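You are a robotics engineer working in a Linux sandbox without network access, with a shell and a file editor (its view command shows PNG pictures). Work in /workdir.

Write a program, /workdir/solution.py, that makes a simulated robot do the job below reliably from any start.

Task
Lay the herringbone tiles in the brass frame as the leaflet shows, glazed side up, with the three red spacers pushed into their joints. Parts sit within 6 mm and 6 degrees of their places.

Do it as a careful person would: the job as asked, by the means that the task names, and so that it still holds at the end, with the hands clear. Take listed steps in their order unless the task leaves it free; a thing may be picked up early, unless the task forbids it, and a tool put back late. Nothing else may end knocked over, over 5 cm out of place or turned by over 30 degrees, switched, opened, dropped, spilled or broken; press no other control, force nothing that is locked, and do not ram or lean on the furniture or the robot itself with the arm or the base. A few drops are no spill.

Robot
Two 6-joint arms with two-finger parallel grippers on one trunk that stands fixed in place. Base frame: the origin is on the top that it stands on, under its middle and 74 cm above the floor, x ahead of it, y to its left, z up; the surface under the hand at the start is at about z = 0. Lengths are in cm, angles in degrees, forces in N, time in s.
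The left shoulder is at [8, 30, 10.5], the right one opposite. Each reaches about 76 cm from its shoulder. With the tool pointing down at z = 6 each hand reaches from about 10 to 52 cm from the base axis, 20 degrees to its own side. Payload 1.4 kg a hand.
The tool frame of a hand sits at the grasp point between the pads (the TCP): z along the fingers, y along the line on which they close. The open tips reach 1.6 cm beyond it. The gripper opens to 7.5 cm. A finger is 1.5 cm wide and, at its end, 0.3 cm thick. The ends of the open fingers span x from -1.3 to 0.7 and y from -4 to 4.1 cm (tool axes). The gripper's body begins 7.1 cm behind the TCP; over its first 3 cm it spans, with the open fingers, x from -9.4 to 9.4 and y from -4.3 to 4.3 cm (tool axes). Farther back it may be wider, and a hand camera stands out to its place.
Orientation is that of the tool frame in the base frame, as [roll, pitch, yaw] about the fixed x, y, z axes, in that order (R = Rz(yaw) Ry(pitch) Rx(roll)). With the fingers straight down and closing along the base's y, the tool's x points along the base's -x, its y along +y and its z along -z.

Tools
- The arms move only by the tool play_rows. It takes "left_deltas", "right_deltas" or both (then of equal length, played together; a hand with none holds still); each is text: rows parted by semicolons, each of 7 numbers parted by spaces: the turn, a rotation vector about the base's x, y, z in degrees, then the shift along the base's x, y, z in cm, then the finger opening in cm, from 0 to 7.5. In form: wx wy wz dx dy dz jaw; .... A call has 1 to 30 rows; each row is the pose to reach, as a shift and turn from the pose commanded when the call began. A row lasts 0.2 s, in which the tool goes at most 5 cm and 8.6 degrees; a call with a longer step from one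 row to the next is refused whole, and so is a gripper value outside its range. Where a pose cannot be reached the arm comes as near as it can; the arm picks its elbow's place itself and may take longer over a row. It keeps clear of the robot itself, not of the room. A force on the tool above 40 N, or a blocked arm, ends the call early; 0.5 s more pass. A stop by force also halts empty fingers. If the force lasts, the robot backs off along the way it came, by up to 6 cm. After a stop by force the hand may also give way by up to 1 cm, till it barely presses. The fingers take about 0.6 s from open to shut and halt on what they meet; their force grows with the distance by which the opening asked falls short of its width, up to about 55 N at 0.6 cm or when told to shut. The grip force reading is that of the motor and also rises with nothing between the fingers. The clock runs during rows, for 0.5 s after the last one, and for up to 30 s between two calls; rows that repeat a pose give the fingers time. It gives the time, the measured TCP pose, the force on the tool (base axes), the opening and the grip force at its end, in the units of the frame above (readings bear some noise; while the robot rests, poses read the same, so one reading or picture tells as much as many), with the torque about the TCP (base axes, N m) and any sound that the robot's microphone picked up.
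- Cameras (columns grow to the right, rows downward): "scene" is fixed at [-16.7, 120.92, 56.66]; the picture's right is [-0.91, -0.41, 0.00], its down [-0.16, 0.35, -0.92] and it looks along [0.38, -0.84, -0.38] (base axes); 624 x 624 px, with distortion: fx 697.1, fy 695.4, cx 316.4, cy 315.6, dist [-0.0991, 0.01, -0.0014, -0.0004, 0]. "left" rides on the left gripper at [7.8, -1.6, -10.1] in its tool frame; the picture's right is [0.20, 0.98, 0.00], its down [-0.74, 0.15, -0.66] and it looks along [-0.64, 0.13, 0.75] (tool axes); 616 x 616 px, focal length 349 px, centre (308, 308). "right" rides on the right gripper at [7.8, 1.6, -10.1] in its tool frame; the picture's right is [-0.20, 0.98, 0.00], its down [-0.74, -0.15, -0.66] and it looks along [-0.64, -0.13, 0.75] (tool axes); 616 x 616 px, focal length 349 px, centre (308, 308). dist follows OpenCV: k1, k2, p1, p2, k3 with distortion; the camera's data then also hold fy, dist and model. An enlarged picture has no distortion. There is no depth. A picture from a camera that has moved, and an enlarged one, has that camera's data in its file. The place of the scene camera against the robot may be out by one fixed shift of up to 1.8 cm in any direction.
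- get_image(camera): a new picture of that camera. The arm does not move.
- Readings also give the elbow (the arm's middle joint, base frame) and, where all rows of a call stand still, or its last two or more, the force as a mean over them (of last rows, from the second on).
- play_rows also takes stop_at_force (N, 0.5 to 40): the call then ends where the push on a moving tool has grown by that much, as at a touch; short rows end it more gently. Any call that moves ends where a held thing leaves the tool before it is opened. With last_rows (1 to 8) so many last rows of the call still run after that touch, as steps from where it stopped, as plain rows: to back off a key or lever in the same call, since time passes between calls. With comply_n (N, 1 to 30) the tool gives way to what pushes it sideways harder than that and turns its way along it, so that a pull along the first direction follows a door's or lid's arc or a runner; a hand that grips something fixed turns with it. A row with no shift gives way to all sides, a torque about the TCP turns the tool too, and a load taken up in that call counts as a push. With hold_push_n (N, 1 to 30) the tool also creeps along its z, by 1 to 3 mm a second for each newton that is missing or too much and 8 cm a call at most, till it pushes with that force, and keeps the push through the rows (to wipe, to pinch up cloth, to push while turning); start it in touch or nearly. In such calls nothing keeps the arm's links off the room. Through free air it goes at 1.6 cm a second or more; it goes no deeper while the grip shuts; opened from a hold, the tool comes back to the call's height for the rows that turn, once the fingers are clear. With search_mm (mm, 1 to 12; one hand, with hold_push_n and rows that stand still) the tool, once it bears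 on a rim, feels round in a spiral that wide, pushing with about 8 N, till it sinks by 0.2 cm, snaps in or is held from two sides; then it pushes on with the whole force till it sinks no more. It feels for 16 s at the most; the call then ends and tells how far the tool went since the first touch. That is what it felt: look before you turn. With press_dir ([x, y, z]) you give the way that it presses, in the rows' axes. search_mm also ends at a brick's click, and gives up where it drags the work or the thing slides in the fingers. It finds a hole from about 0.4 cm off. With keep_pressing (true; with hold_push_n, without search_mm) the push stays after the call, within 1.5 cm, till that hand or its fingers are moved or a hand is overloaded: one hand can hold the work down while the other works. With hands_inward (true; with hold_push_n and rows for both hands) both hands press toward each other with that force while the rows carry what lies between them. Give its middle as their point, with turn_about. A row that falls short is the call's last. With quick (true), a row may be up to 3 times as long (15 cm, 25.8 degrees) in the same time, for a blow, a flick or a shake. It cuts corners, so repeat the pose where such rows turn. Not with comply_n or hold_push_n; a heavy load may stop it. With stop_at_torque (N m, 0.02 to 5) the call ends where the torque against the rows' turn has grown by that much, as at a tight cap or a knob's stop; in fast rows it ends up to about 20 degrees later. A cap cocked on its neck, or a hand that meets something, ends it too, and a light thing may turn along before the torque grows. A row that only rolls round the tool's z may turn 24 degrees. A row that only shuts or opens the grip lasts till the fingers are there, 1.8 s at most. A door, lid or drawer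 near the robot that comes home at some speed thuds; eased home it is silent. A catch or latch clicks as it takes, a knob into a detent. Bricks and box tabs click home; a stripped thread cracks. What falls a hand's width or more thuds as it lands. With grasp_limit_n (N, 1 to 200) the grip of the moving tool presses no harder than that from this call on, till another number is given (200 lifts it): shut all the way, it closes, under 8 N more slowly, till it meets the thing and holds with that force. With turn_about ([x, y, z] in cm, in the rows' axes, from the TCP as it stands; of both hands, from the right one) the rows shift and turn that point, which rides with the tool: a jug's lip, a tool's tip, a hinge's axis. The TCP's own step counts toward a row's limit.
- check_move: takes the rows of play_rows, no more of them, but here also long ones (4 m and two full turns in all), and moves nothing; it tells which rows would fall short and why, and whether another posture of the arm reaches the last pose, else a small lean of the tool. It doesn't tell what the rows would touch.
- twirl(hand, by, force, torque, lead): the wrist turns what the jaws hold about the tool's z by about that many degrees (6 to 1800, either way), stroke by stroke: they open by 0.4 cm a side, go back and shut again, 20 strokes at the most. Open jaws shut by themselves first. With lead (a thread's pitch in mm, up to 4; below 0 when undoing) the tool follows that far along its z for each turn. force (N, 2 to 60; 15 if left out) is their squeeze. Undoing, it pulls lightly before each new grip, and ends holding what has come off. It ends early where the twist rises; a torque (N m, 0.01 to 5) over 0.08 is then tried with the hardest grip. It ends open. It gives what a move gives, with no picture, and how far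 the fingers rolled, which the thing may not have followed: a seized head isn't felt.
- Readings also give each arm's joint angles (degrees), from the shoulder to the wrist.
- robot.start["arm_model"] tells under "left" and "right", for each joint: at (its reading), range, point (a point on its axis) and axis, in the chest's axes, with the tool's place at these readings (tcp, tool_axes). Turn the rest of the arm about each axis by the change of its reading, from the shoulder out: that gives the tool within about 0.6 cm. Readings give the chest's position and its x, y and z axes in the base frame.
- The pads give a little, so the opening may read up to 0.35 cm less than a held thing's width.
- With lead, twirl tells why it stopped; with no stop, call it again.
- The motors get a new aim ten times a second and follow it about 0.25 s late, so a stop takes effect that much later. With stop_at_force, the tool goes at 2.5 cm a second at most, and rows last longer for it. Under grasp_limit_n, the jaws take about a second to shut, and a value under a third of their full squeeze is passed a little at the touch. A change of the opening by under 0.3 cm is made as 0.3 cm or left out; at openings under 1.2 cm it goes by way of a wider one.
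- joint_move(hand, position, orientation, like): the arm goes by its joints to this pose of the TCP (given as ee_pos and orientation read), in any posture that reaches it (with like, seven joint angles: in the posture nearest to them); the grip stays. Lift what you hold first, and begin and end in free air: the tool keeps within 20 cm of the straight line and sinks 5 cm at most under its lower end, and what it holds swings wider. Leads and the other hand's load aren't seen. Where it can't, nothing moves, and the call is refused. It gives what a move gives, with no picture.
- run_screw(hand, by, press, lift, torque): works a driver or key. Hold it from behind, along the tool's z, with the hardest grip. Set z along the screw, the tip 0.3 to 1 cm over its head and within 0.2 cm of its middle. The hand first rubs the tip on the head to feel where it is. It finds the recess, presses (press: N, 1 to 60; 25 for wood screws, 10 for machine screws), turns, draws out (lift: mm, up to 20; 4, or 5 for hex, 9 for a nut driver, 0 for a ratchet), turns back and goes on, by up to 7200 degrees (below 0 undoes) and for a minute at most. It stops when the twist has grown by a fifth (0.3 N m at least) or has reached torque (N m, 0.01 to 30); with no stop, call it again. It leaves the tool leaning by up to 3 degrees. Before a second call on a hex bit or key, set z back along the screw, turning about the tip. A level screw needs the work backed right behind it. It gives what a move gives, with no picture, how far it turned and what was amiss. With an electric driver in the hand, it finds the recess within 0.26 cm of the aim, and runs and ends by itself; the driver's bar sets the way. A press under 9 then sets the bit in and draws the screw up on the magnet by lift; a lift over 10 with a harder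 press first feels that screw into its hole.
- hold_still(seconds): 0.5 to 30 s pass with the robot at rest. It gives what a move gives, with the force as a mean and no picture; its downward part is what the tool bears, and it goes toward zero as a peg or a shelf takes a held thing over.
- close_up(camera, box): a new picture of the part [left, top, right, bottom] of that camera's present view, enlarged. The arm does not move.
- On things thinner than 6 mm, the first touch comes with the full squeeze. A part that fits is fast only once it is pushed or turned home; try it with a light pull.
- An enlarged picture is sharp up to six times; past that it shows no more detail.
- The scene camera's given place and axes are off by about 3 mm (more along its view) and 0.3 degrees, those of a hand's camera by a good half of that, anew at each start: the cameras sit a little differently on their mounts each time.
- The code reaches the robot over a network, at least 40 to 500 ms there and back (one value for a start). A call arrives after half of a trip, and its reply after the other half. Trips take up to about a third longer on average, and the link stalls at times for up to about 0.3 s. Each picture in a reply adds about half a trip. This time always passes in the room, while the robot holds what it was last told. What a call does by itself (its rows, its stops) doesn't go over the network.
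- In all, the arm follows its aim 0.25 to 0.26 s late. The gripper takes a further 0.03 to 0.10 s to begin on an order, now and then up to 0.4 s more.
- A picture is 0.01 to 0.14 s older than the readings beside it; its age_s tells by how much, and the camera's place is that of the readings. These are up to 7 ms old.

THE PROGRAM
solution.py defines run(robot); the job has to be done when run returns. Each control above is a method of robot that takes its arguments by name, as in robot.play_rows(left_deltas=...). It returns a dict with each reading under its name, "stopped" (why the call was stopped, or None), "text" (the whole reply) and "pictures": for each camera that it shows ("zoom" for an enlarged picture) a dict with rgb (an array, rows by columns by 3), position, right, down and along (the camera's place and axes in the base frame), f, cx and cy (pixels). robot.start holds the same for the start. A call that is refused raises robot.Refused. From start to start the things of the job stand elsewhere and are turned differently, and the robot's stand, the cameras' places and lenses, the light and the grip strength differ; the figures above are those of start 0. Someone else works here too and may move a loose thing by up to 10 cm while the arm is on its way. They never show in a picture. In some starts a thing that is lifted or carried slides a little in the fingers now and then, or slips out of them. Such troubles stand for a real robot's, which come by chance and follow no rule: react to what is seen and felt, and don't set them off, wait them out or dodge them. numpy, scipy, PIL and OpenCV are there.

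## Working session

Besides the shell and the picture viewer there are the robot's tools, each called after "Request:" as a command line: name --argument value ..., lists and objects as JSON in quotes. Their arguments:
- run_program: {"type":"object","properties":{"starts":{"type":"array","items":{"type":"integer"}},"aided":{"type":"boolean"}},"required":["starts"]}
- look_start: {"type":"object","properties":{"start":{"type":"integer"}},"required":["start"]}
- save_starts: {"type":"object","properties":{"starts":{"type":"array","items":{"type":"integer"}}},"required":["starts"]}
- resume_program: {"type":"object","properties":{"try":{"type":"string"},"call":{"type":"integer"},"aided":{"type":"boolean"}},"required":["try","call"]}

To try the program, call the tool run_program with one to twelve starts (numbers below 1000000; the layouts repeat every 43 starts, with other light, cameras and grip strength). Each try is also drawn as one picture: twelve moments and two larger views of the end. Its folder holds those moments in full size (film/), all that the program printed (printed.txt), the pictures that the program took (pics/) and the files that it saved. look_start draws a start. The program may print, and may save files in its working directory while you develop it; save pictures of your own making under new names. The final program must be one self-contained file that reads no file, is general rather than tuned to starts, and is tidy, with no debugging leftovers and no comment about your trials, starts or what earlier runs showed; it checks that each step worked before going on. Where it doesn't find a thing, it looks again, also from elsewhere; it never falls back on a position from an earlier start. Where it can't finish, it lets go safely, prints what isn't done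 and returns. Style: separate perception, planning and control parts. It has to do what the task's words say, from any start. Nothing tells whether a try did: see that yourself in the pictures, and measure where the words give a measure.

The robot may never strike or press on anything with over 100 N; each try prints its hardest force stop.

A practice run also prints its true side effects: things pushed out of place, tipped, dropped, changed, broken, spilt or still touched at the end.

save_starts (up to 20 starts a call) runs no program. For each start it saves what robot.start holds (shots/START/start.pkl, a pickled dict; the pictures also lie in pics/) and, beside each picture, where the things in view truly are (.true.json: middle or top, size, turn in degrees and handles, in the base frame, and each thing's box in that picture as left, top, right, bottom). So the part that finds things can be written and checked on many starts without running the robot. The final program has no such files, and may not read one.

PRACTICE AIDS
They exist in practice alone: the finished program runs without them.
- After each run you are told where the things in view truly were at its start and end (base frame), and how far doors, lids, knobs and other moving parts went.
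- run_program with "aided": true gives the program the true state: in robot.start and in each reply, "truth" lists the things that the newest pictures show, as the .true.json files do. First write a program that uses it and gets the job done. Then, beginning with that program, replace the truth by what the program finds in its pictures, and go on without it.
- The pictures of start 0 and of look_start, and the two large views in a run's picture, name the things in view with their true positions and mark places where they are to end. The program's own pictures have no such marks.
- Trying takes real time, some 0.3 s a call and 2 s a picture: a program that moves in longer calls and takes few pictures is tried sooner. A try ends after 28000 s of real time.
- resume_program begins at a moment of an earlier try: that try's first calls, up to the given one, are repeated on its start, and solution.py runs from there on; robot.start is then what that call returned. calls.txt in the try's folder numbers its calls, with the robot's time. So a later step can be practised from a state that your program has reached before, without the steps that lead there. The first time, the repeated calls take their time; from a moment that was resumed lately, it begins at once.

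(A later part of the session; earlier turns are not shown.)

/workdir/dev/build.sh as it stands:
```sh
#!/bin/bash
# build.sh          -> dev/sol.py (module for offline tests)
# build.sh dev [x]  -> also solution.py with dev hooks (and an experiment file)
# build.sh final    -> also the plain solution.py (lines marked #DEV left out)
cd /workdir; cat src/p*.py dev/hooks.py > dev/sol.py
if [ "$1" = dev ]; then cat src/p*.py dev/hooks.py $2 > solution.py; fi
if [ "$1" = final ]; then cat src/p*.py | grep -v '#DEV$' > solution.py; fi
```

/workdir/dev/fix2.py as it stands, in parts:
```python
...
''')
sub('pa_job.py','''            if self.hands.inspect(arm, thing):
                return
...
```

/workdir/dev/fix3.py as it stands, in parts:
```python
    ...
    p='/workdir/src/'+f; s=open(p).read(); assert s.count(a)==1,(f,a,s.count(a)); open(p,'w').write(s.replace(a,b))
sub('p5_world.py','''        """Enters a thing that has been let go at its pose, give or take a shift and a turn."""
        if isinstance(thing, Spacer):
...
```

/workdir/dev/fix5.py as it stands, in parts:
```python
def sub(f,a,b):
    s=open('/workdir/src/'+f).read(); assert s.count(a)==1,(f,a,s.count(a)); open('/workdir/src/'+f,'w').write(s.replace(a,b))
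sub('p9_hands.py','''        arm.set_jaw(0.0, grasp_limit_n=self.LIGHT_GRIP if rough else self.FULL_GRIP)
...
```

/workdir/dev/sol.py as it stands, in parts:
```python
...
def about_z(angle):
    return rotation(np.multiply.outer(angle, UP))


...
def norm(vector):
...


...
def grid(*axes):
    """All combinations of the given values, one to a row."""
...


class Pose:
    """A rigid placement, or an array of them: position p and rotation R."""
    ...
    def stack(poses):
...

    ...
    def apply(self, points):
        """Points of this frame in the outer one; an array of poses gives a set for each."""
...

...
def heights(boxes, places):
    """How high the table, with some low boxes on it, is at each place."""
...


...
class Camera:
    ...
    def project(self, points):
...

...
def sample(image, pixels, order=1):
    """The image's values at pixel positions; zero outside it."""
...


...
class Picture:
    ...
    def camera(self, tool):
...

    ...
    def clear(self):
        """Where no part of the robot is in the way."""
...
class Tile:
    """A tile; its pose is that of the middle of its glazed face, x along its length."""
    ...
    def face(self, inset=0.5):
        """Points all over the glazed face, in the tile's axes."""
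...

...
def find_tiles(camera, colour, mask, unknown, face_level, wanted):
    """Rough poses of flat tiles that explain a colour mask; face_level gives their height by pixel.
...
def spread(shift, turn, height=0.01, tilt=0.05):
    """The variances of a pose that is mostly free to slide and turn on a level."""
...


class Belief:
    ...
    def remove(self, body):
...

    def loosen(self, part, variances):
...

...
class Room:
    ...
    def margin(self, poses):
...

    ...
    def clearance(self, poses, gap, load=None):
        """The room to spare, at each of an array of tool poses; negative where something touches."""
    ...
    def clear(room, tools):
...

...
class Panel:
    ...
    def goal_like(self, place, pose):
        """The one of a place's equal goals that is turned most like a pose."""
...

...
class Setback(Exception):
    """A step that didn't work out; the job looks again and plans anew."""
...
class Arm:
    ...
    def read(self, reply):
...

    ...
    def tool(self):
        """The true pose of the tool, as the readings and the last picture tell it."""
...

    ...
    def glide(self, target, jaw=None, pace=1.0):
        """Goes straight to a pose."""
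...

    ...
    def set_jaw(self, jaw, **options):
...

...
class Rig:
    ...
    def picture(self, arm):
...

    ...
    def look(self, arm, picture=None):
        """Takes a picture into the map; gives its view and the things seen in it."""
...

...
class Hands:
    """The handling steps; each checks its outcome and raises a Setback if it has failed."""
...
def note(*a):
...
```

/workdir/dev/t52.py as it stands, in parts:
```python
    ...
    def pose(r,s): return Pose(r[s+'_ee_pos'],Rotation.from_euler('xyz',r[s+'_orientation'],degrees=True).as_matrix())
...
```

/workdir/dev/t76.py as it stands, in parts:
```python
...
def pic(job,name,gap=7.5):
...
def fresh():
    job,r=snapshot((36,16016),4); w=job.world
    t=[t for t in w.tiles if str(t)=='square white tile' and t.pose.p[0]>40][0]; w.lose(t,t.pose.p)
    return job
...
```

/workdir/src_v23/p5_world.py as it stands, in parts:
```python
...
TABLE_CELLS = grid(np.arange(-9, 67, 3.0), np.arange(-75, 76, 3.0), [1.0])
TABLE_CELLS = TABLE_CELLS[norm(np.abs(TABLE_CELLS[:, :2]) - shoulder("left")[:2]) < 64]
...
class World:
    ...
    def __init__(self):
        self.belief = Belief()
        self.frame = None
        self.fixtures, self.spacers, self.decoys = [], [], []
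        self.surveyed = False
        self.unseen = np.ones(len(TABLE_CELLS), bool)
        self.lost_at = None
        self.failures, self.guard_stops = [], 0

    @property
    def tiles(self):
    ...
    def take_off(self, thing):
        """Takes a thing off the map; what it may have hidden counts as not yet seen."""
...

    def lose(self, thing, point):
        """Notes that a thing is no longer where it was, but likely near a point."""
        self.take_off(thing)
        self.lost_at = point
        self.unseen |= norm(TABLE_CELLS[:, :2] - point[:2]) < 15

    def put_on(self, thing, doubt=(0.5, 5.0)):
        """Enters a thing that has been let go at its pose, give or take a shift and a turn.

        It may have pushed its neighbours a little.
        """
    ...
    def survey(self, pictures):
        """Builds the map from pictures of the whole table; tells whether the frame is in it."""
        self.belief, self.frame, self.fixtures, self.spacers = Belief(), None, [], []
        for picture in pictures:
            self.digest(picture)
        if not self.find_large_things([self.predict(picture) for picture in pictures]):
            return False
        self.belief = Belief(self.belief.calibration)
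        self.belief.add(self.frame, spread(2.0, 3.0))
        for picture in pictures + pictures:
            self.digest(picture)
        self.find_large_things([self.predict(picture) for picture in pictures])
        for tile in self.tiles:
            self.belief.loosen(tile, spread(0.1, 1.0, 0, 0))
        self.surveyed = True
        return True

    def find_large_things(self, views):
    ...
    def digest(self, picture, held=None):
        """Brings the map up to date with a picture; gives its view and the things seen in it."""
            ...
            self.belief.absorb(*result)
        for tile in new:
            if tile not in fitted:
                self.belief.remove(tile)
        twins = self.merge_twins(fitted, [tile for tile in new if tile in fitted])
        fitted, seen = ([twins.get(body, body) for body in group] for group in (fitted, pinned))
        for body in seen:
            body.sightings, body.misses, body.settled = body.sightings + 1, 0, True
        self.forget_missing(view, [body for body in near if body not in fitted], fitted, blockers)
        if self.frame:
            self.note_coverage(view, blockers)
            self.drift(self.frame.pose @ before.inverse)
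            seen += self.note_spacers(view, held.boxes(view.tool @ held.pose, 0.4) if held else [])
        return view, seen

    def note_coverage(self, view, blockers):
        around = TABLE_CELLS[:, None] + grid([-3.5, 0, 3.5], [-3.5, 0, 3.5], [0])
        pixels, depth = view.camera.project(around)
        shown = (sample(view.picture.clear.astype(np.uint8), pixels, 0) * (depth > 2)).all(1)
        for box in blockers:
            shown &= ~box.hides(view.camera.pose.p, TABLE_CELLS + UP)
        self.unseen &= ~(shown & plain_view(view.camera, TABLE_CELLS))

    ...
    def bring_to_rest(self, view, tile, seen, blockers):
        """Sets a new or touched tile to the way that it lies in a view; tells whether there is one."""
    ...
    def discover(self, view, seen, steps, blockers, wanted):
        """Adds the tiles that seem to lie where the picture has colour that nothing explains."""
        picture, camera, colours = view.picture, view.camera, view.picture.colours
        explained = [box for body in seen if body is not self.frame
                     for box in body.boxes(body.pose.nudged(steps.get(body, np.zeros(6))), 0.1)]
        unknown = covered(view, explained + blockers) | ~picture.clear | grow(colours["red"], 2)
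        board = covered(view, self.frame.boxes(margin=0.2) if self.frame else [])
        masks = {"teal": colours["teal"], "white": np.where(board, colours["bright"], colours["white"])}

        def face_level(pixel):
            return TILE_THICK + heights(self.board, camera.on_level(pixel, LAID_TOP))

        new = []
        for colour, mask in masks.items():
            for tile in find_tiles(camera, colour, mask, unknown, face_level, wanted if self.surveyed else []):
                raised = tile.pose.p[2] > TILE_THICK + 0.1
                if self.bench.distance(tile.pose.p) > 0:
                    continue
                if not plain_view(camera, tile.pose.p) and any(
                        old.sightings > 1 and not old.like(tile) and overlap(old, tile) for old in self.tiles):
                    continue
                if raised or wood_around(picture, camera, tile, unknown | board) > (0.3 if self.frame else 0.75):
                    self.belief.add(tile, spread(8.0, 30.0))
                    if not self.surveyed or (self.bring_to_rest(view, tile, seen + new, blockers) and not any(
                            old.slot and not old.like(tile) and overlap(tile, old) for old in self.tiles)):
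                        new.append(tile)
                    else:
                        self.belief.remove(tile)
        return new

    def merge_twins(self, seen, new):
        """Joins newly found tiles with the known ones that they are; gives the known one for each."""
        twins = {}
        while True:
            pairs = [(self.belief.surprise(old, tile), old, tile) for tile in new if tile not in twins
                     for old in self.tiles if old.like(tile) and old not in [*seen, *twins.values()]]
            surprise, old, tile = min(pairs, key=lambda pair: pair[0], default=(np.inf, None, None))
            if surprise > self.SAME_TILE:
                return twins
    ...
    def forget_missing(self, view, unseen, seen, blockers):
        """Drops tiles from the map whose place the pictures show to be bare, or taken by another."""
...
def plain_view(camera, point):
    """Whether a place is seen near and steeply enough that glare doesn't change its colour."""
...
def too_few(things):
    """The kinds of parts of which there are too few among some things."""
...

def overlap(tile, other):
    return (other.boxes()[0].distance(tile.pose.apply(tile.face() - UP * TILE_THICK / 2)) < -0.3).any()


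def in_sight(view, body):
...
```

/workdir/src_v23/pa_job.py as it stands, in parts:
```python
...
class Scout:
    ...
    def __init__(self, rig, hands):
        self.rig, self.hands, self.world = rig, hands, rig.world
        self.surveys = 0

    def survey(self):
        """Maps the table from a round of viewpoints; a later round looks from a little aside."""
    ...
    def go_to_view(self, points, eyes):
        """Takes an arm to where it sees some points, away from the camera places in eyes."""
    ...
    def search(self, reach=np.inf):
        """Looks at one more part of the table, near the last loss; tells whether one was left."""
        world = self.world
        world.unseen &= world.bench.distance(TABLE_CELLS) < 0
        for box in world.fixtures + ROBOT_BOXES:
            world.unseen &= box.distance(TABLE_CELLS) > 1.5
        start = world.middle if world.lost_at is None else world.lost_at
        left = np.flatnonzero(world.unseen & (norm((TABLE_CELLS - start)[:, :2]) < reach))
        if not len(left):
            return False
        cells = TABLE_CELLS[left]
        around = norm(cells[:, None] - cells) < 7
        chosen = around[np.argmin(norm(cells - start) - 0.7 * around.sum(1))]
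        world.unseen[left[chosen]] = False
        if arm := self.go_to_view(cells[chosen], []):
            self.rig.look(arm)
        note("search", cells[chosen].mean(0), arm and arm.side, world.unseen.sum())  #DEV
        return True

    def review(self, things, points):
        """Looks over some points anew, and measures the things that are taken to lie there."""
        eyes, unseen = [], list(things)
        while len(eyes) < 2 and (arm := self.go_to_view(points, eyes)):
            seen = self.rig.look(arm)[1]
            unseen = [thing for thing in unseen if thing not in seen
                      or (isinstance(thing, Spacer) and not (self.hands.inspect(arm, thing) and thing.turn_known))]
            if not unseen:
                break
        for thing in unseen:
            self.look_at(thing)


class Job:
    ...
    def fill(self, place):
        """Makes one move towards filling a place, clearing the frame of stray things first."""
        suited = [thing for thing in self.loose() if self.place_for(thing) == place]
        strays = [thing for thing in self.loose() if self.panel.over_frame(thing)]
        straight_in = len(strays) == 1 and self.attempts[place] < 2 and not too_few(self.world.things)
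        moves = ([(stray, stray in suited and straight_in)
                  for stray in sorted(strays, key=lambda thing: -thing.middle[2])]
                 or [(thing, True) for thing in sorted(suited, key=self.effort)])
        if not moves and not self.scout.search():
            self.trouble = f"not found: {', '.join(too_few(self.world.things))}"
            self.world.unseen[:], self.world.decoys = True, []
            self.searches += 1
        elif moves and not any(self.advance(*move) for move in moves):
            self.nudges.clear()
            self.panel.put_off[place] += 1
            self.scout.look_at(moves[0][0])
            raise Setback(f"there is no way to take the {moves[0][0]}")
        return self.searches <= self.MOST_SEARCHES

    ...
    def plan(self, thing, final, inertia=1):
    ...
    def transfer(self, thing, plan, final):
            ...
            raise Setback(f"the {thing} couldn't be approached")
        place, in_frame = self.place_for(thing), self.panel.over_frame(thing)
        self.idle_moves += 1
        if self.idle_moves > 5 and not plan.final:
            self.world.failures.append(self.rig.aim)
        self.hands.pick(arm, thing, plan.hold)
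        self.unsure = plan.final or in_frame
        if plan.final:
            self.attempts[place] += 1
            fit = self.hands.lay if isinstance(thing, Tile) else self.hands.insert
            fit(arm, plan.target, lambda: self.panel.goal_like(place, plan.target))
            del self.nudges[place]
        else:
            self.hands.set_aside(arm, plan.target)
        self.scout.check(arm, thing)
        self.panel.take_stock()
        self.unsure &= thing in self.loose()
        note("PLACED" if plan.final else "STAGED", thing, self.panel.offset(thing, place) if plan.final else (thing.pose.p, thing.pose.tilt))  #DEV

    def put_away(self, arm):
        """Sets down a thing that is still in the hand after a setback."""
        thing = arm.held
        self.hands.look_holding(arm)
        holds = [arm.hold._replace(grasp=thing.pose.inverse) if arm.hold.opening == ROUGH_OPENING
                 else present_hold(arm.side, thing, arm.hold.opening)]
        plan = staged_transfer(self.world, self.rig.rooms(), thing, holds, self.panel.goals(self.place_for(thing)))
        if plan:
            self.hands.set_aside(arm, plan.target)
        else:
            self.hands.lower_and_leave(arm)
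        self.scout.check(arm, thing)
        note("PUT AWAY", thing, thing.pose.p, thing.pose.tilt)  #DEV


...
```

View /workdir/dev/m.png

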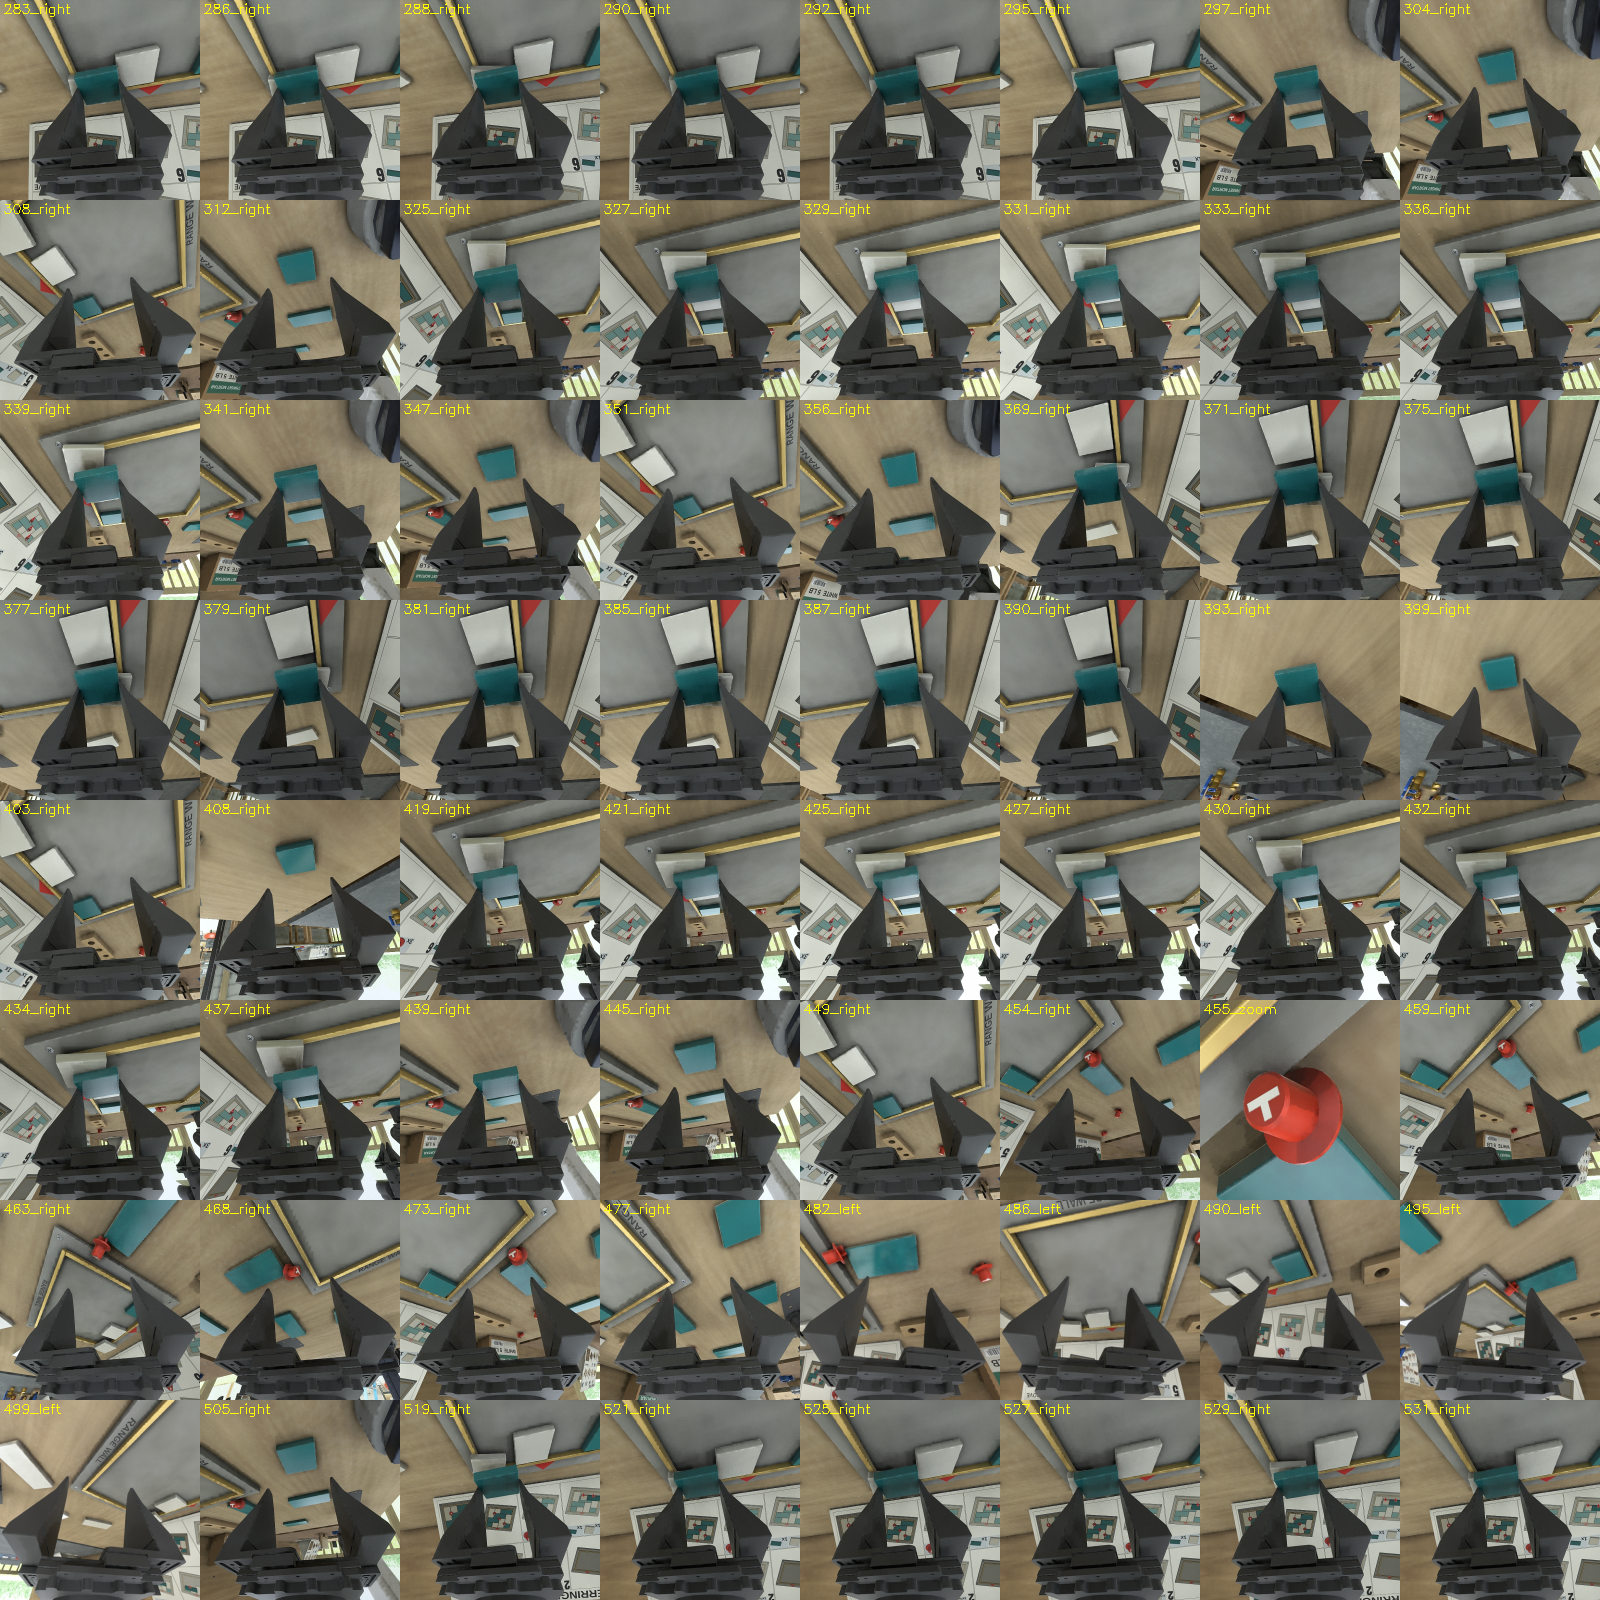

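```bash
cd /workdir; sed -n 160,215p src/p6_clearance.py; for f in dev/x*.py; do echo "== $f: $(head -c 200 $f | head -2 | tr '\n' ' ')"; done; cat dev/x20.py; grep -n "REACHES =" src/*.py; sed -n 151,160p src/p1_geometry.py; sed -n 397,470p src/p7_transfers.py
```

```text
    a, b = (first.p - shoulder(side)) @ turret[0], (last.p - shoulder(side)) @ turret[-1]
    places = shoulder(side) + (turret[1:] @ (a + share * (b - a))[..., None])[..., 0]
    even = joint_angles(side, Pose(places, tool_pose(side, plain).R))
    return even if joint_margin(even).min() > 0.5 and np.abs(even - plain).max() < 40 else plain


@lru_cache
def open_view(side):
    """A hand's camera in the tool's axes, and where its picture shows past the open fingers."""
    camera, mask = Camera(nominal_mount(side), 35.0, (31, 31)), np.zeros((62, 62), np.uint8)
    for hull in gripper_hulls(WIDE_OPEN):
        fill_hull(mask, camera, hull)
    mask[[0, 1, -2, -1]], mask[:, [0, 1, -2, -1]] = 1, 1
    return camera, (mask == 0).astype(np.uint8)


def viewpoints(rooms, points, avoid=(), favourite=None):
    """Arms and tool poses, best first, from which points show; avoid lists camera places tried."""
    middle, options = points.mean(0), []
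    for side, room in rooms.items():
        ahead, z, yaw, lean = grid([-22, -14, -8, -3, 1, 4, 7], [6.5, 10, 14], np.arange(-105, 106, 35), [0, 15, 30]).T
        turned = heading(middle - shoulder(side)) + yaw
        places = middle + about_z(turned)[:, :, 0] * ahead[:, None] + UP * (z + 0.1 * lean)[:, None]
        poses = Pose(places, hand_turn(turned, lean))
        camera, shown = open_view(side)
        pixels, depth = camera.project(poses.inverse.apply(points))
        eyes = (poses @ camera.pose).p
        cost = (norm(eyes - middle) / 10 + np.maximum(angle_between(eyes - middle, UP) - 30, 0) / 14 + np.abs(yaw) / 200
                + 4 * (1 - (sample(shown, pixels, 0) * (depth > 3)).mean(1)) + 0.8 * (side != favourite)
                + room.bad_record(poses)
                + sum(3 * np.exp(-(angle_between(eyes - middle, eye - middle) / 25) ** 2) for eye in avoid))
        options += [(cost[k], side, poses[k], eyes[k]) for k in np.flatnonzero(room.margin(poses) > 5)]
    for _, side, pose, eye in sorted(options, key=lambda option: option[0]):
        room = rooms[side]
        boxes = room.boxes + room.other_arm + arm_boxes(side, room.calibration.angles_for(pose))[:8]
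        if room.clearance(Pose.stack([pose]), WIDE_OPEN)[0] > 1.5 and not any(
                box.hides(eye, points).mean() > 0.3 for box in boxes
                if box.corners[:, 2].max() > 4 and box.distance(middle) > 2):
            yield side, pose
== dev/x1.py: def run(robot):     a=XArm(robot,'left') 
== dev/x2.py: def run(robot):     a=XArm(robot,'left'); b=XArm(robot,'right') 
== dev/x20.py:  def experiment(robot): 
== dev/x21.py: Job.MOST_STEPS = 14 
== dev/x3.py: SURV=[(0,29,16,0,0,7.5),(-20,24,22,-30,20,.3),(-40,24,22,-30,20,.3),(-80,14,19,30,20,.3),(-100,10,16,-30,20,.3),(-30,12,13,0,0,.3),(0,14,19,30,20,7.5),(20,24,22,0,20,7.5),(40,18,22,0,20,7.5),(60,11,15
== dev/x4.py: def experiment(robot):     for box in ([240,190,344,294],[300,200,404,304],[280,250,384,354]): 
== dev/x5.py: def experiment(robot):     raw = robot.robot 
== dev/xlib.py: import numpy as np, cv2, pickle from scipy.spatial.transform import Rotation as Ro 

def experiment(robot):
    raw = robot.robot; rng = np.random.default_rng(1); out = []
    arms = {s: Arm(robot, s, World()) for s in SIGN}
    t0 = _time.time()
    while len(out) < 1500:
        side = "left" if len(out) % 2 else "right"; arm = arms[side]
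        if len(out) % 4 < 2:
            az, r = rng.uniform(-150, 140), rng.uniform(6, 24)
        else:
            az, r = rng.uniform(-168, -50), rng.uniform(12, 40)
        yaw, lean, gap = rng.uniform(-115, 115), rng.choice([0, 0, 0, 12, 25, 38, -12, -22]), rng.choice([2.0, 6.4])
        zs = np.linspace(14, 0.5, 19)
        col = Pose.stack([polar_pose(side, az, r, z, yaw, lean) for z in zs])
        q = joint_angles(side, col)
        ok = joint_margin(q) > 1
        if not ok[-8:].all(): continue
        first = int(np.flatnonzero(~ok)[-1] + 1) if (~ok).any() else 0
        mid = joint_angles(side, polar_pose(side, az * 0.8 if az > -100 else -80, 18, 18, yaw * 0.5, 15))
        way = list(tool_pose(side, np.linspace(arm.q, mid, 7)[1:])) + list(tool_pose(side, np.linspace(mid, q[first], 6)[1:-1])) + list(col[first:])
        steps = [arm.reading.step_to(p) for p in way]
        rows = "; ".join(" ".join(f"{v:.3f}" for v in (*s[3:], *s[:3], gap)) for s in steps)
        try: t = raw.check_move(**{side + "_deltas": rows})["text"]
        except Exception as e: t = "EXC " + str(e)
        out.append((side, az, r, yaw, lean, gap, zs[first:], t))
        if len(out) < 6: print(side, round(az), round(r), round(yaw), lean, t[:400])
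    _pickle.dump(out, open("probe.pkl", "wb"))
src/p2_pictures.py:386:REACHES = (0.7, 0.35, 0.14)
def heights(boxes, places):
    """How high the table, with some low boxes on it, is at each place."""
    below, tallest = places * [1, 1, 0], 6.0
    shares = [box.crossing(below + UP * tallest, below) for box in boxes]
    return tallest * (1 - np.min(shares + [np.ones(below.shape[:-1])], 0))


# ======================================================================================
# The robot's model
# ======================================================================================
class Panel:
    """The pattern in the frame: the parts' places, and which parts lie in them."""
    SHIFT, TURN = 0.5, 5.2

    def __init__(self, world):
        self.world = world
        self.put_off = Counter()

    def nominal(self, place):
        return self.world.frame.pose @ cell_pose(place.row, place.column, LAID_TOP, place.yaw)

    @staticmethod
    def outline(place):
        """The points of a part that have to pass between its neighbours."""
        if isinstance(place, Junction):
            return np.vstack([grid([0], [-0.9, -0.6, 0.6, 0.9], [-0.4]), grid([0.6, 0.9], [0], [-0.4])])
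        return Tile(place.colour, place.long, None).edges().points[1::3] * [1, 1, 0] - UP * 0.6

    def goal(self, place):
        """A part's pose, set midway between its neighbours as they lie."""
        laid = {tile.slot: tile for tile in self.world.tiles if tile.slot}
        boxes = [box for slot in SLOTS if slot != place
                 for box in (laid.get(slot) or Tile(slot.colour, slot.long, self.nominal(slot))).boxes()]
        return centred(self.nominal(place), self.outline(place), boxes + self.world.frame.boxes()[:4])

    def goals(self, place):
        """The poses that a part's symmetry makes equal to its goal."""
        period = 360 if isinstance(place, Junction) else 180 if place.long else 90
        goal = self.goal(place)
        return [goal @ Pose(R=about_z(yaw)) for yaw in np.arange(0.0, 360, period)]

    def goal_like(self, place, pose):
        """The one of a place's equal goals that is turned most like a pose."""
        return min(self.goals(place), key=lambda goal: norm(goal.step_to(pose)[3:]))

    def offset(self, thing, place):
        """The step from a place to a part, in the place's axes."""
        nominal = self.nominal(place)
        return Pose().step_to(nominal.inverse @ (thing.aligned(nominal) if isinstance(thing, Tile) else thing.pose))

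    def near(self, thing, place, shift, turn):
        if isinstance(thing, Tile) != isinstance(place, Slot) or (isinstance(thing, Tile) and not thing.like(place)):
            return False
        offset = self.offset(thing, place)
        return norm(offset[:2]) < shift and abs(offset[5]) < turn

    def take_stock(self):
        """Notes for each part the place in which it lies."""
        for tile in self.world.tiles:
            lies_flat = tile.flat and abs(tile.pose.p[2] - LAID_TOP) < 0.3
            tile.slot = next((slot for slot in SLOTS
                              if lies_flat and self.near(tile, slot, self.SHIFT, self.TURN)), None)
        for spacer in self.world.spacers:
            stands = spacer.measured and spacer.pose.tilt < 8 and spacer.pose.p[2] < LAID_TOP + 0.35
            spacer.junction = next((junction for junction in JUNCTIONS
                                    if stands and self.near(spacer, junction, self.SHIFT, self.TURN)), None)

    def empty(self, places):
        """The empty ones of some places in the leaflet's order, save that those put off come later."""
        taken = [tile.slot for tile in self.world.tiles] + [spacer.junction for spacer in self.world.spacers]
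        return sorted((place for place in places if place not in taken),
                      key=lambda place: (isinstance(place, Junction), self.put_off[place] // 3))

    def misfit(self, tile, slot):
        """How far a tile's edges stand out into the joints round a place; a turn counts even where there is room."""
        step = Pose().step_to(self.goal(slot).inverse @ tile.aligned(self.nominal(slot)))
        return max(*(np.abs(step[:2]) + np.radians(abs(step[5])) * tile.half[1::-1]), 0.075 * abs(step[5]))

    def hindrances(self, place):
        """The laid tiles that leave a place too little room, and would not once set straight."""
        points = self.goal(place).apply(self.outline(place))
        least, gains = 0.085 if isinstance(place, Junction) else 0.15, {}
        for tile in self.world.tiles:
            gap = tile.boxes()[0].distance(points).min()
```

```bash
cd /workdir; cp -r src src_v24; cat > dev/fix6.py <<'E'
def sub(f,a,b):
    s=open('/workdir/src/'+f).read(); assert s.count(a)==1,(f,a,s.count(a)); open('/workdir/src/'+f,'w').write(s.replace(a,b))
W='p5_world.py'
sub(W,'''        self.lost_at = None
        self.failures''','''        self.lost_at = None
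        # What may be missing tiles, though they haven't shown whole; each with the camera places tried.
        self.clues = {}
        self.failures''')
sub(W,'''        self.take_off(thing)
        self.lost_at = point
        self.unseen |= norm(TABLE_CELLS[:, :2] - point[:2]) < 15
''','''        self.take_off(thing)
        self.suspect(point)

    def suspect(self, point):
        """Notes that whatever is missing should be sought near a point first."""
        self.lost_at = point
        self.unseen |= norm(TABLE_CELLS[:, :2] - point[:2]) < 15
''')
sub(W,'''            self.belief.loosen(tile, spread(0.1, 1.0, 0, 0))
        self.surveyed = True
''','''            self.belief.loosen(tile, spread(0.1, 1.0, 0, 0))
        self.unseen &= heights(self.board, TABLE_CELLS) == 0
        self.surveyed = True
''')
sub(W,'''        self.forget_missing(view, [body for body in near if body not in fitted], fitted, blockers)
''','''        self.forget_missing(view, [body for body in near if body not in fitted], fitted, blockers)
        self.clues = {clue: eyes for clue, eyes in self.clues.items() if wanted and not among(clue, self.tiles)}
''')
sub(W,'''    def note_coverage(self, view, blockers):
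        around = TABLE_CELLS[:, None] + grid([-3.5, 0, 3.5], [-3.5, 0, 3.5], [0])
        pixels, depth = view.camera.project(around)
        shown = (sample(view.picture.clear.astype(np.uint8), pixels, 0) * (depth > 2)).all(1)
''','''    def note_coverage(self, view, blockers):
        """Notes where a picture would show a loose part; on the grey board it takes a look of its own."""
        around = TABLE_CELLS[:, None] + grid([-3.5, 0, 3.5], [-3.5, 0, 3.5], [0])
        pixels, depth = view.camera.project(around)
        shown = (sample(view.picture.clear.astype(np.uint8), pixels, 0) * (depth > 2)).all(1)
        shown &= heights(self.board, TABLE_CELLS) == 0
''')
sub(W,'''            for tile in find_tiles(camera, colour, mask, unknown, face_level, wanted if self.surveyed else []):
                raised''','''            found = find_tiles(camera, colour, mask, unknown, face_level, wanted if self.surveyed else [])
            found += [Tile(colour, clue.long, clue.pose) for clue in self.clues
                      if clue.colour == colour and in_sight(view, clue) and not among(clue, found + self.tiles)]
            for tile in found:
                raised''')
sub(W,'''                        new.append(tile)
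                    else:
                        self.belief.remove(tile)
        return new
''','''                        new.append(tile)
                        continue
                    if any(colour in kind for kind in wanted) and plain_view(camera, tile.pose.p):
                        self.note_clue(view, tile, seen + new, blockers)
                    self.belief.remove(tile)
        return new

    def note_clue(self, view, tile, seen, blockers):
        """Keeps a rejected tile in mind if as much of it shows as would do for a known one."""
        tile.sightings = 1
        if not among(tile, [*self.tiles, *self.clues]) and self.bring_to_rest(view, tile, seen, blockers):
            self.clues[tile] = []
''')
sub(W,'''def overlap(tile, other):
''','''def among(tile, others):
    """Whether another tile of the same colour lies about where a tile does."""
    return any(other is not tile and other.colour == tile.colour and norm((other.pose.p - tile.pose.p)[:2]) < 3
               for other in others)


def overlap(tile, other):
''')
J='pa_job.py'
sub(J,'''        self.surveys = 0

''','''        self.surveys, self.review_eyes = 0, []

''')
sub(J,'''        """Looks at one more part of the table, near the last loss; tells whether one was left."""
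        world = self.world
''','''        """Looks at a clue, or at one more part of the table near the last loss; tells whether one was left."""
        world = self.world
        for clue, eyes in world.clues.items():
            if len(eyes) < 3 and (arm := self.go_to_view(clue.pose.apply(clue.face(-1)), eyes)):
                note("clue", clue, clue.pose.p, len(eyes))  #DEV
                self.rig.look(arm)
                return True
''')
sub(J,'''        """Looks over some points anew, and measures the things that are taken to lie there."""
        eyes, unseen = [], list(things)
        while len(eyes) < 2 and (arm := self.go_to_view(points, eyes)):
            seen''','''        """Looks over some points from a new side, and measures the things that are taken to lie there."""
        unseen, self.review_eyes = list(things), self.review_eyes[-2:]
        for _ in range(2):
            if not (arm := self.go_to_view(points, self.review_eyes)):
                break
            seen''')
sub(J,'''            self.world.unseen[:], self.world.decoys = True, []
''','''            self.world.unseen[:], self.world.decoys, self.world.clues = True, [], {}
''')
sub(J,'''            self.attempts[place] += 1
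            fit = self.hands.lay if isinstance(thing, Tile) else self.hands.insert
            fit(arm, plan.target, lambda: self.panel.goal_like(place, plan.target))
            del self.nudges[place]
        else:''','''            self.put_in(arm, place, plan.target)
        else:''')
sub(J,'''    def put_away(self, arm):
''','''    def put_in(self, arm, place, target):
        """Puts the held thing into its place; if it won't go, a missing part may be in the way."""
        self.attempts[place] += 1
        fit = self.hands.lay if isinstance(arm.held, Tile) else self.hands.insert
        try:
            fit(arm, target, lambda: self.panel.goal_like(place, target))
        except Setback:
            self.world.suspect(target.p)
            raise
        del self.nudges[place]

    def put_away(self, arm):
''')
E
python dev/fix6.py && dev/build.sh && cd dev && sed -i 's/job,r=snapshot((36,16016),4); w=job.world/job,r=snapshot((36,16016),4); w=job.world; w.clues={}; job.scout.review_eyes=[]/' t76.py && cat > t78.py <<'E'
from t76 import *
import time
job=fresh(); w=job.world
for n in sys.argv[1:]:
    n,_,g=n.partition(':'); t=time.time(); view,seen=w.digest(pic(job,n,float(g or 7.5)))
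    print(n,round(time.time()-t,1),'seen',[(str(b),b.pose.p,round(b.pose.tilt)) for b in seen if 'white' in str(b)],too_few(w.things),'clues',[(str(c),c.pose.p) for c in w.clues])
E
OMP_NUM_THREADS=1 python t78.py 112_right 117_right 122_right 126_right 131_right 135_right 140_right 144_right 149_right 112_right; echo;  OMP_NUM_THREADS=1 python t78.py 144_right 112_right;  echo; OMP_NUM_THREADS=1 python t78.py 122_right 308_right 486_left 117_right 486_left
```

```text
112_right 0.2 seen [('long white tile', array([ 38.33, -30.84,   1.09]), 0)] ['square white tile'] clues []
117_right 0.5 seen [('long white tile', array([ 38.31, -30.87,   1.09]), 0)] ['square white tile'] clues [('square white tile', array([ 43.86, -13.85,   3.29]))]
122_right 0.6 seen [] ['square white tile'] clues [('square white tile', array([ 43.86, -13.85,   3.29]))]
126_right 0.2 seen [] ['square white tile'] clues [('square white tile', array([ 43.86, -13.85,   3.29]))]
131_right 0.3 seen [] ['square white tile'] clues [('square white tile', array([ 43.86, -13.85,   3.29]))]
135_right 0.1 seen [] ['square white tile'] clues [('square white tile', array([ 43.86, -13.85,   3.29]))]
140_right 0.1 seen [] ['square white tile'] clues [('square white tile', array([ 43.86, -13.85,   3.29]))]
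144_right 0.3 seen [] ['square white tile'] clues [('square white tile', array([ 43.86, -13.85,   3.29]))]
149_right 0.1 seen [('long white tile', array([ 24.11, -35.89,   1.1 ]), 0), ('square white tile', array([ 15.89, -35.97,   1.1 ]), 0)] ['square white tile'] clues [('square white tile', array([ 43.86, -13.85,   3.29]))]
112_right 0.3 seen [('long white tile', array([ 38.32, -30.87,   1.09]), 0), ('square white tile', array([ 43.89, -13.85,   3.3 ]), 0)] [] clues []

144_right 0.4 seen [] ['square white tile'] clues [('square white tile', array([ 43.83, -13.79,   3.29]))]
112_right 0.3 seen [('long white tile', array([ 38.34, -30.82,   1.09]), 0), ('square white tile', array([ 43.89, -13.8 ,   3.35]), 0)] [] clues []

122_right 0.6 seen [] ['square white tile'] clues []
308_right 0.7 seen [] ['square white tile'] clues [('square white tile', array([ 43.91, -13.66,   3.27]))]
486_left 0.4 seen [] ['square white tile'] clues [('square white tile', array([ 43.91, -13.66,   3.27]))]
117_right 0.4 seen [('long white tile', array([ 38.3 , -30.92,   1.09]), 0)] ['square white tile'] clues [('square white tile', array([ 43.91, -13.66,   3.27]))]
486_left 0.3 seen [] ['square white tile'] clues [('square white tile', array([ 43.91, -13.66,   3.27]))]
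```

```bash
cd /workdir; cat > dev/x22.py <<'E'

_carry, _drops, _rngs = Hands.carry, [0], []
def _dropping_carry(self, arm, target):
    _carry(self, arm, target)
    if not _rngs: _rngs.append(np.random.default_rng(int(abs(arm.tool.p[0]) * 1e4)))
    rng = _rngs[0]
    if heights(self.world.board, target.p) > 0 and _drops[0] < 4 and rng.random() < 0.35:
        _drops[0] += 1
        room = self.rig.room(arm.side)
        for _ in range(8):
            goal = Pose(arm.tool.p + np.r_[rng.uniform(-4, 4, 2), rng.uniform(-1, 0.5)], about_z(rng.uniform(-25, 25)) @ arm.tool.R)
            if room.margin(goal) > 2 and room.clearance(Pose.stack([goal]), 5.5)[0] > 1:
                arm.glide(goal); break
        note("DROP", arm.held, (arm.tool @ arm.held.pose).p - self.world.middle)
        arm.set_jaw(arm.gap + 0.8); arm.set_jaw(0.0)
        raise Setback("dropped on purpose")
Hands.carry = _dropping_carry
E
dev/build.sh dev dev/x22.py; awk 'length>120 && !/#DEV/' src/p*.py
```

```text
(no output)
```

Request:
run_program --starts '[16016,2101,2212,2323]' --aided true

```text
start 16016: the program ran to its end; ended at 1951 s after 1170 calls; force stops 0; side effects: none; picture: runs/037_start16016/film.png
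truly, at the start (base frame, cm): long teal tile middle [31.3, 14.6, 0.6], turned 86.0 degrees; long teal tile middle [15.1, 17.6, 0.6], turned -5.0 degrees; long teal tile middle [27.3, 36.5, 0.6], turned -4.0 degrees; square teal tile middle [48.7, 33.8, 0.6], turned 170.0 degrees; square teal tile middle [25.8, 25.8, 0.6], turned 115.0 degrees; long white tile middle [38.2, -31.2, 0.6], turned -167.0 degrees; long white tile middle [24.0, -36.0, 0.6], turned 72.0 degrees; square white tile middle [45.0, -22.6, 0.6], turned 78.0 degrees; red tile spacer middle [28.8, 8.6, 1.7], turned -6.0 degrees; red tile spacer middle [52.8, 41.5, 1.2], turned -113.0 degrees; red tile spacer middle [37.0, 29.1, 1.2], turned 94.0 degrees; thinset carton middle [67.0, 41.0, 7.0], turned -82.0 degrees; leaflet middle [63.7, -10.7, 13.3], turned -93.0 degrees
truly, at the end (base frame, cm): long teal tile middle [27.3, 0.1, 1.8], turned 92.0 degrees; long teal tile middle [37.5, -10.2, 1.8], turned -90.0 degrees; long teal tile middle [32.4, -5.0, 1.8], turned -90.0 degrees; square teal tile middle [42.6, -12.5, 1.8], turned 1.0 degrees; square teal tile middle [42.6, 2.6, 1.8], turned 90.0 degrees; long white tile middle [29.9, -12.7, 1.8], turned -1.0 degrees; long white tile middle [40.2, -2.4, 1.8], turned -179.0 degrees; long white tile middle [34.9, 2.6, 1.8], turned 0.0 degrees; square white tile middle [27.4, -7.6, 1.8], turned 0.0 degrees; square white tile middle [42.6, -7.3, 1.8], turned -90.0 degrees; red tile spacer middle [40.1, 0.1, 3.0], turned 1.0 degrees; red tile spacer middle [29.9, -10.1, 3.0], turned -1.0 degrees; red tile spacer middle [35.0, -5.1, 3.0], turned -91.0 degrees
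Done: the ten tiles are laid and the three spacers are in their joints.
calls 1170 pictures 313 cpu 171 setbacks 4 nudges 12

start 2101: the program ran to its end; ended at 1204 s after 801 calls; force stops 0; side effects: none; picture: runs/037_start2101/film.png
truly, at the start (base frame, cm): long teal tile middle [20.7, 23.8, 0.6], turned -44.0 degrees; long teal tile middle [15.0, 49.8, 0.6], turned -165.0 degrees; long teal tile middle [46.3, 53.3, 0.6], turned -7.0 degrees; square teal tile middle [36.1, 34.1, 0.6], turned -42.0 degrees; square teal tile middle [27.1, 37.0, 0.6], turned -2.0 degrees; long white tile middle [18.1, -31.2, 0.6], turned 7.0 degrees; long white tile middle [40.7, -32.2, 0.6], turned 171.0 degrees; long white tile middle [32.5, -13.1, 0.6], turned -7.0 degrees; square white tile middle [8.3, -7.3, 0.6], turned 30.0 degrees; square white tile middle [47.6, -18.3, 0.6], turned 17.0 degrees; red tile spacer middle [54.2, 29.6, 1.4], turned 17.0 degrees; red tile spacer middle [33.3, 13.7, 2.7], turned -5.0 degrees; red tile spacer middle [53.5, 14.6, 1.2], turned 91.0 degrees; leaflet middle [64.0, -9.2, 13.3], turned -88.0 degrees; thinset carton middle [67.0, 51.0, 7.0], turned -82.0 degrees
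truly, at the end (base frame, cm): long teal tile middle [27.5, 10.1, 1.8], turned -90.0 degrees; long teal tile middle [32.4, 5.1, 1.8], turned 90.0 degrees; long teal tile middle [37.4, -0.1, 1.8], turned -90.0 degrees; square teal tile middle [42.7, 12.6, 1.8], turned -179.0 degrees; square teal tile middle [42.5, -2.7, 1.8], turned 180.0 degrees; long white tile middle [29.8, -2.5, 1.8], turned -179.0 degrees; long white tile middle [35.1, 12.6, 1.8], turned 180.0 degrees; long white tile middle [40.2, 7.5, 1.8], turned -1.0 degrees; square white tile middle [27.3, 2.5, 1.8], turned 1.0 degrees; square white tile middle [42.5, 2.4, 1.8], turned 90.0 degrees; red tile spacer middle [34.9, 5.0, 3.0], turned -92.0 degrees; red tile spacer middle [40.1, 10.0, 3.0], turned 0.0 degrees; red tile spacer middle [29.8, 0.0, 3.0], turned 1.0 degrees
Done: the ten tiles are laid and the three spacers are in their joints.
calls 801 pictures 202 cpu 119 setbacks 4 nudges 2

start 2212: the program ran to its end; ended at 1424 s after 1127 calls; force stops 0; side effects: none; picture: runs/037_start2212/film.png
truly, at the start (base frame, cm): long teal tile middle [42.0, 27.4, 0.6], turned 101.0 degrees; long teal tile middle [6.1, 13.2, 0.6], turned -25.0 degrees; long teal tile middle [27.7, 44.8, 0.6], turned 156.0 degrees; square teal tile middle [58.8, 27.7, 0.6], turned 115.0 degrees; square teal tile middle [43.0, 43.5, 0.6], turned 32.0 degrees; long white tile middle [14.0, -7.9, 0.6], turned 63.0 degrees; long white tile middle [33.1, -23.5, 0.6], turned -152.0 degrees; long white tile middle [19.8, -36.1, 0.6], turned 34.0 degrees; square white tile middle [41.3, -10.8, 0.6], turned -93.0 degrees; square white tile middle [23.8, -14.4, 0.6], turned 161.0 degrees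; red tile spacer middle [33.3, 19.2, 1.4], turned -79.0 degrees; red tile spacer middle [41.0, 30.6, 2.5], turned 160.0 degrees; red tile spacer middle [32.9, -3.7, 2.7], turned 174.0 degrees; leaflet middle [59.1, -6.7, 13.3], turned -91.0 degrees; thinset carton middle [67.0, 51.0, 7.0], turned -82.0 degrees
truly, at the end (base frame, cm): long teal tile middle [27.6, 10.0, 1.8], turned 90.0 degrees; long teal tile middle [32.5, 4.9, 1.8], turned -90.0 degrees; long teal tile middle [37.6, -0.1, 1.8], turned 90.0 degrees; square teal tile middle [42.6, -2.6, 1.8], turned 90.0 degrees; square teal tile middle [42.8, 12.5, 1.8], turned 0.0 degrees; long white tile middle [40.2, 7.5, 1.8], turned 179.0 degrees; long white tile middle [35.0, 12.6, 1.8], turned -177.0 degrees; long white tile middle [30.0, -2.7, 1.8], turned -1.0 degrees; square white tile middle [27.5, 2.4, 1.8], turned 180.0 degrees; square white tile middle [42.7, 2.5, 1.8], turned -180.0 degrees; red tile spacer middle [40.2, 10.0, 3.0], turned -2.0 degrees; red tile spacer middle [30.0, -0.2, 3.0], turned -1.0 degrees; red tile spacer middle [35.0, 5.0, 3.0], turned -90.0 degrees
Done: the ten tiles are laid and the three spacers are in their joints.
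calls 1127 pictures 317 cpu 171 setbacks 6 nudges 14

start 2323: the program ran to its end; ended at 960 s after 759 calls; force stops 0; side effects: none; picture: runs/037_start2323/film.png
truly, at the start (base frame, cm): long teal tile middle [13.6, 47.5, 0.6], turned 154.0 degrees; long teal tile middle [15.7, 63.0, 0.6], turned -94.0 degrees; long teal tile middle [25.1, 59.2, 0.6], turned 77.0 degrees; square teal tile middle [24.1, 45.1, 0.6], turned 177.0 degrees; square teal tile middle [42.3, 48.5, 0.6], turned -153.0 degrees; long white tile middle [13.7, 10.1, 0.6], turned 117.0 degrees; long white tile middle [19.1, -7.6, 0.6], turned -158.0 degrees; long white tile middle [15.1, -19.1, 0.6], turned -165.0 degrees; square white tile middle [58.0, -7.6, 0.6], turned -108.0 degrees; red tile spacer middle [31.7, 37.5, 2.7], turned -55.0 degrees; red tile spacer middle [20.7, 49.3, 1.4], turned -20.0 degrees; red tile spacer middle [57.7, 47.6, 1.2], turned -17.0 degrees; leaflet middle [59.6, 22.1, 13.3], turned -87.0 degrees
truly, at the end (base frame, cm): long teal tile middle [37.6, 20.0, 1.8], turned 90.0 degrees; long teal tile middle [27.4, 30.1, 1.8], turned -90.0 degrees; long teal tile middle [32.5, 25.1, 1.8], turned 90.0 degrees; square teal tile middle [42.8, 17.3, 1.8], turned 90.0 degrees; square teal tile middle [42.8, 32.7, 1.8], turned -178.0 degrees; long white tile middle [35.3, 32.8, 1.8], turned 180.0 degrees; long white tile middle [40.1, 27.6, 1.8], turned 180.0 degrees; long white tile middle [30.0, 17.4, 1.8], turned -2.0 degrees; square white tile middle [42.6, 22.3, 1.8], turned 0.0 degrees; square white tile middle [27.5, 22.6, 1.8], turned 178.0 degrees; red tile spacer middle [40.3, 30.2, 3.0], turned 1.0 degrees;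 red tile spacer middle [35.0, 25.1, 3.0], turned -90.0 degrees
Done: the ten tiles are laid and the three spacers are in their joints.
calls 759 pictures 196 cpu 98 setbacks 4 nudges 2
```

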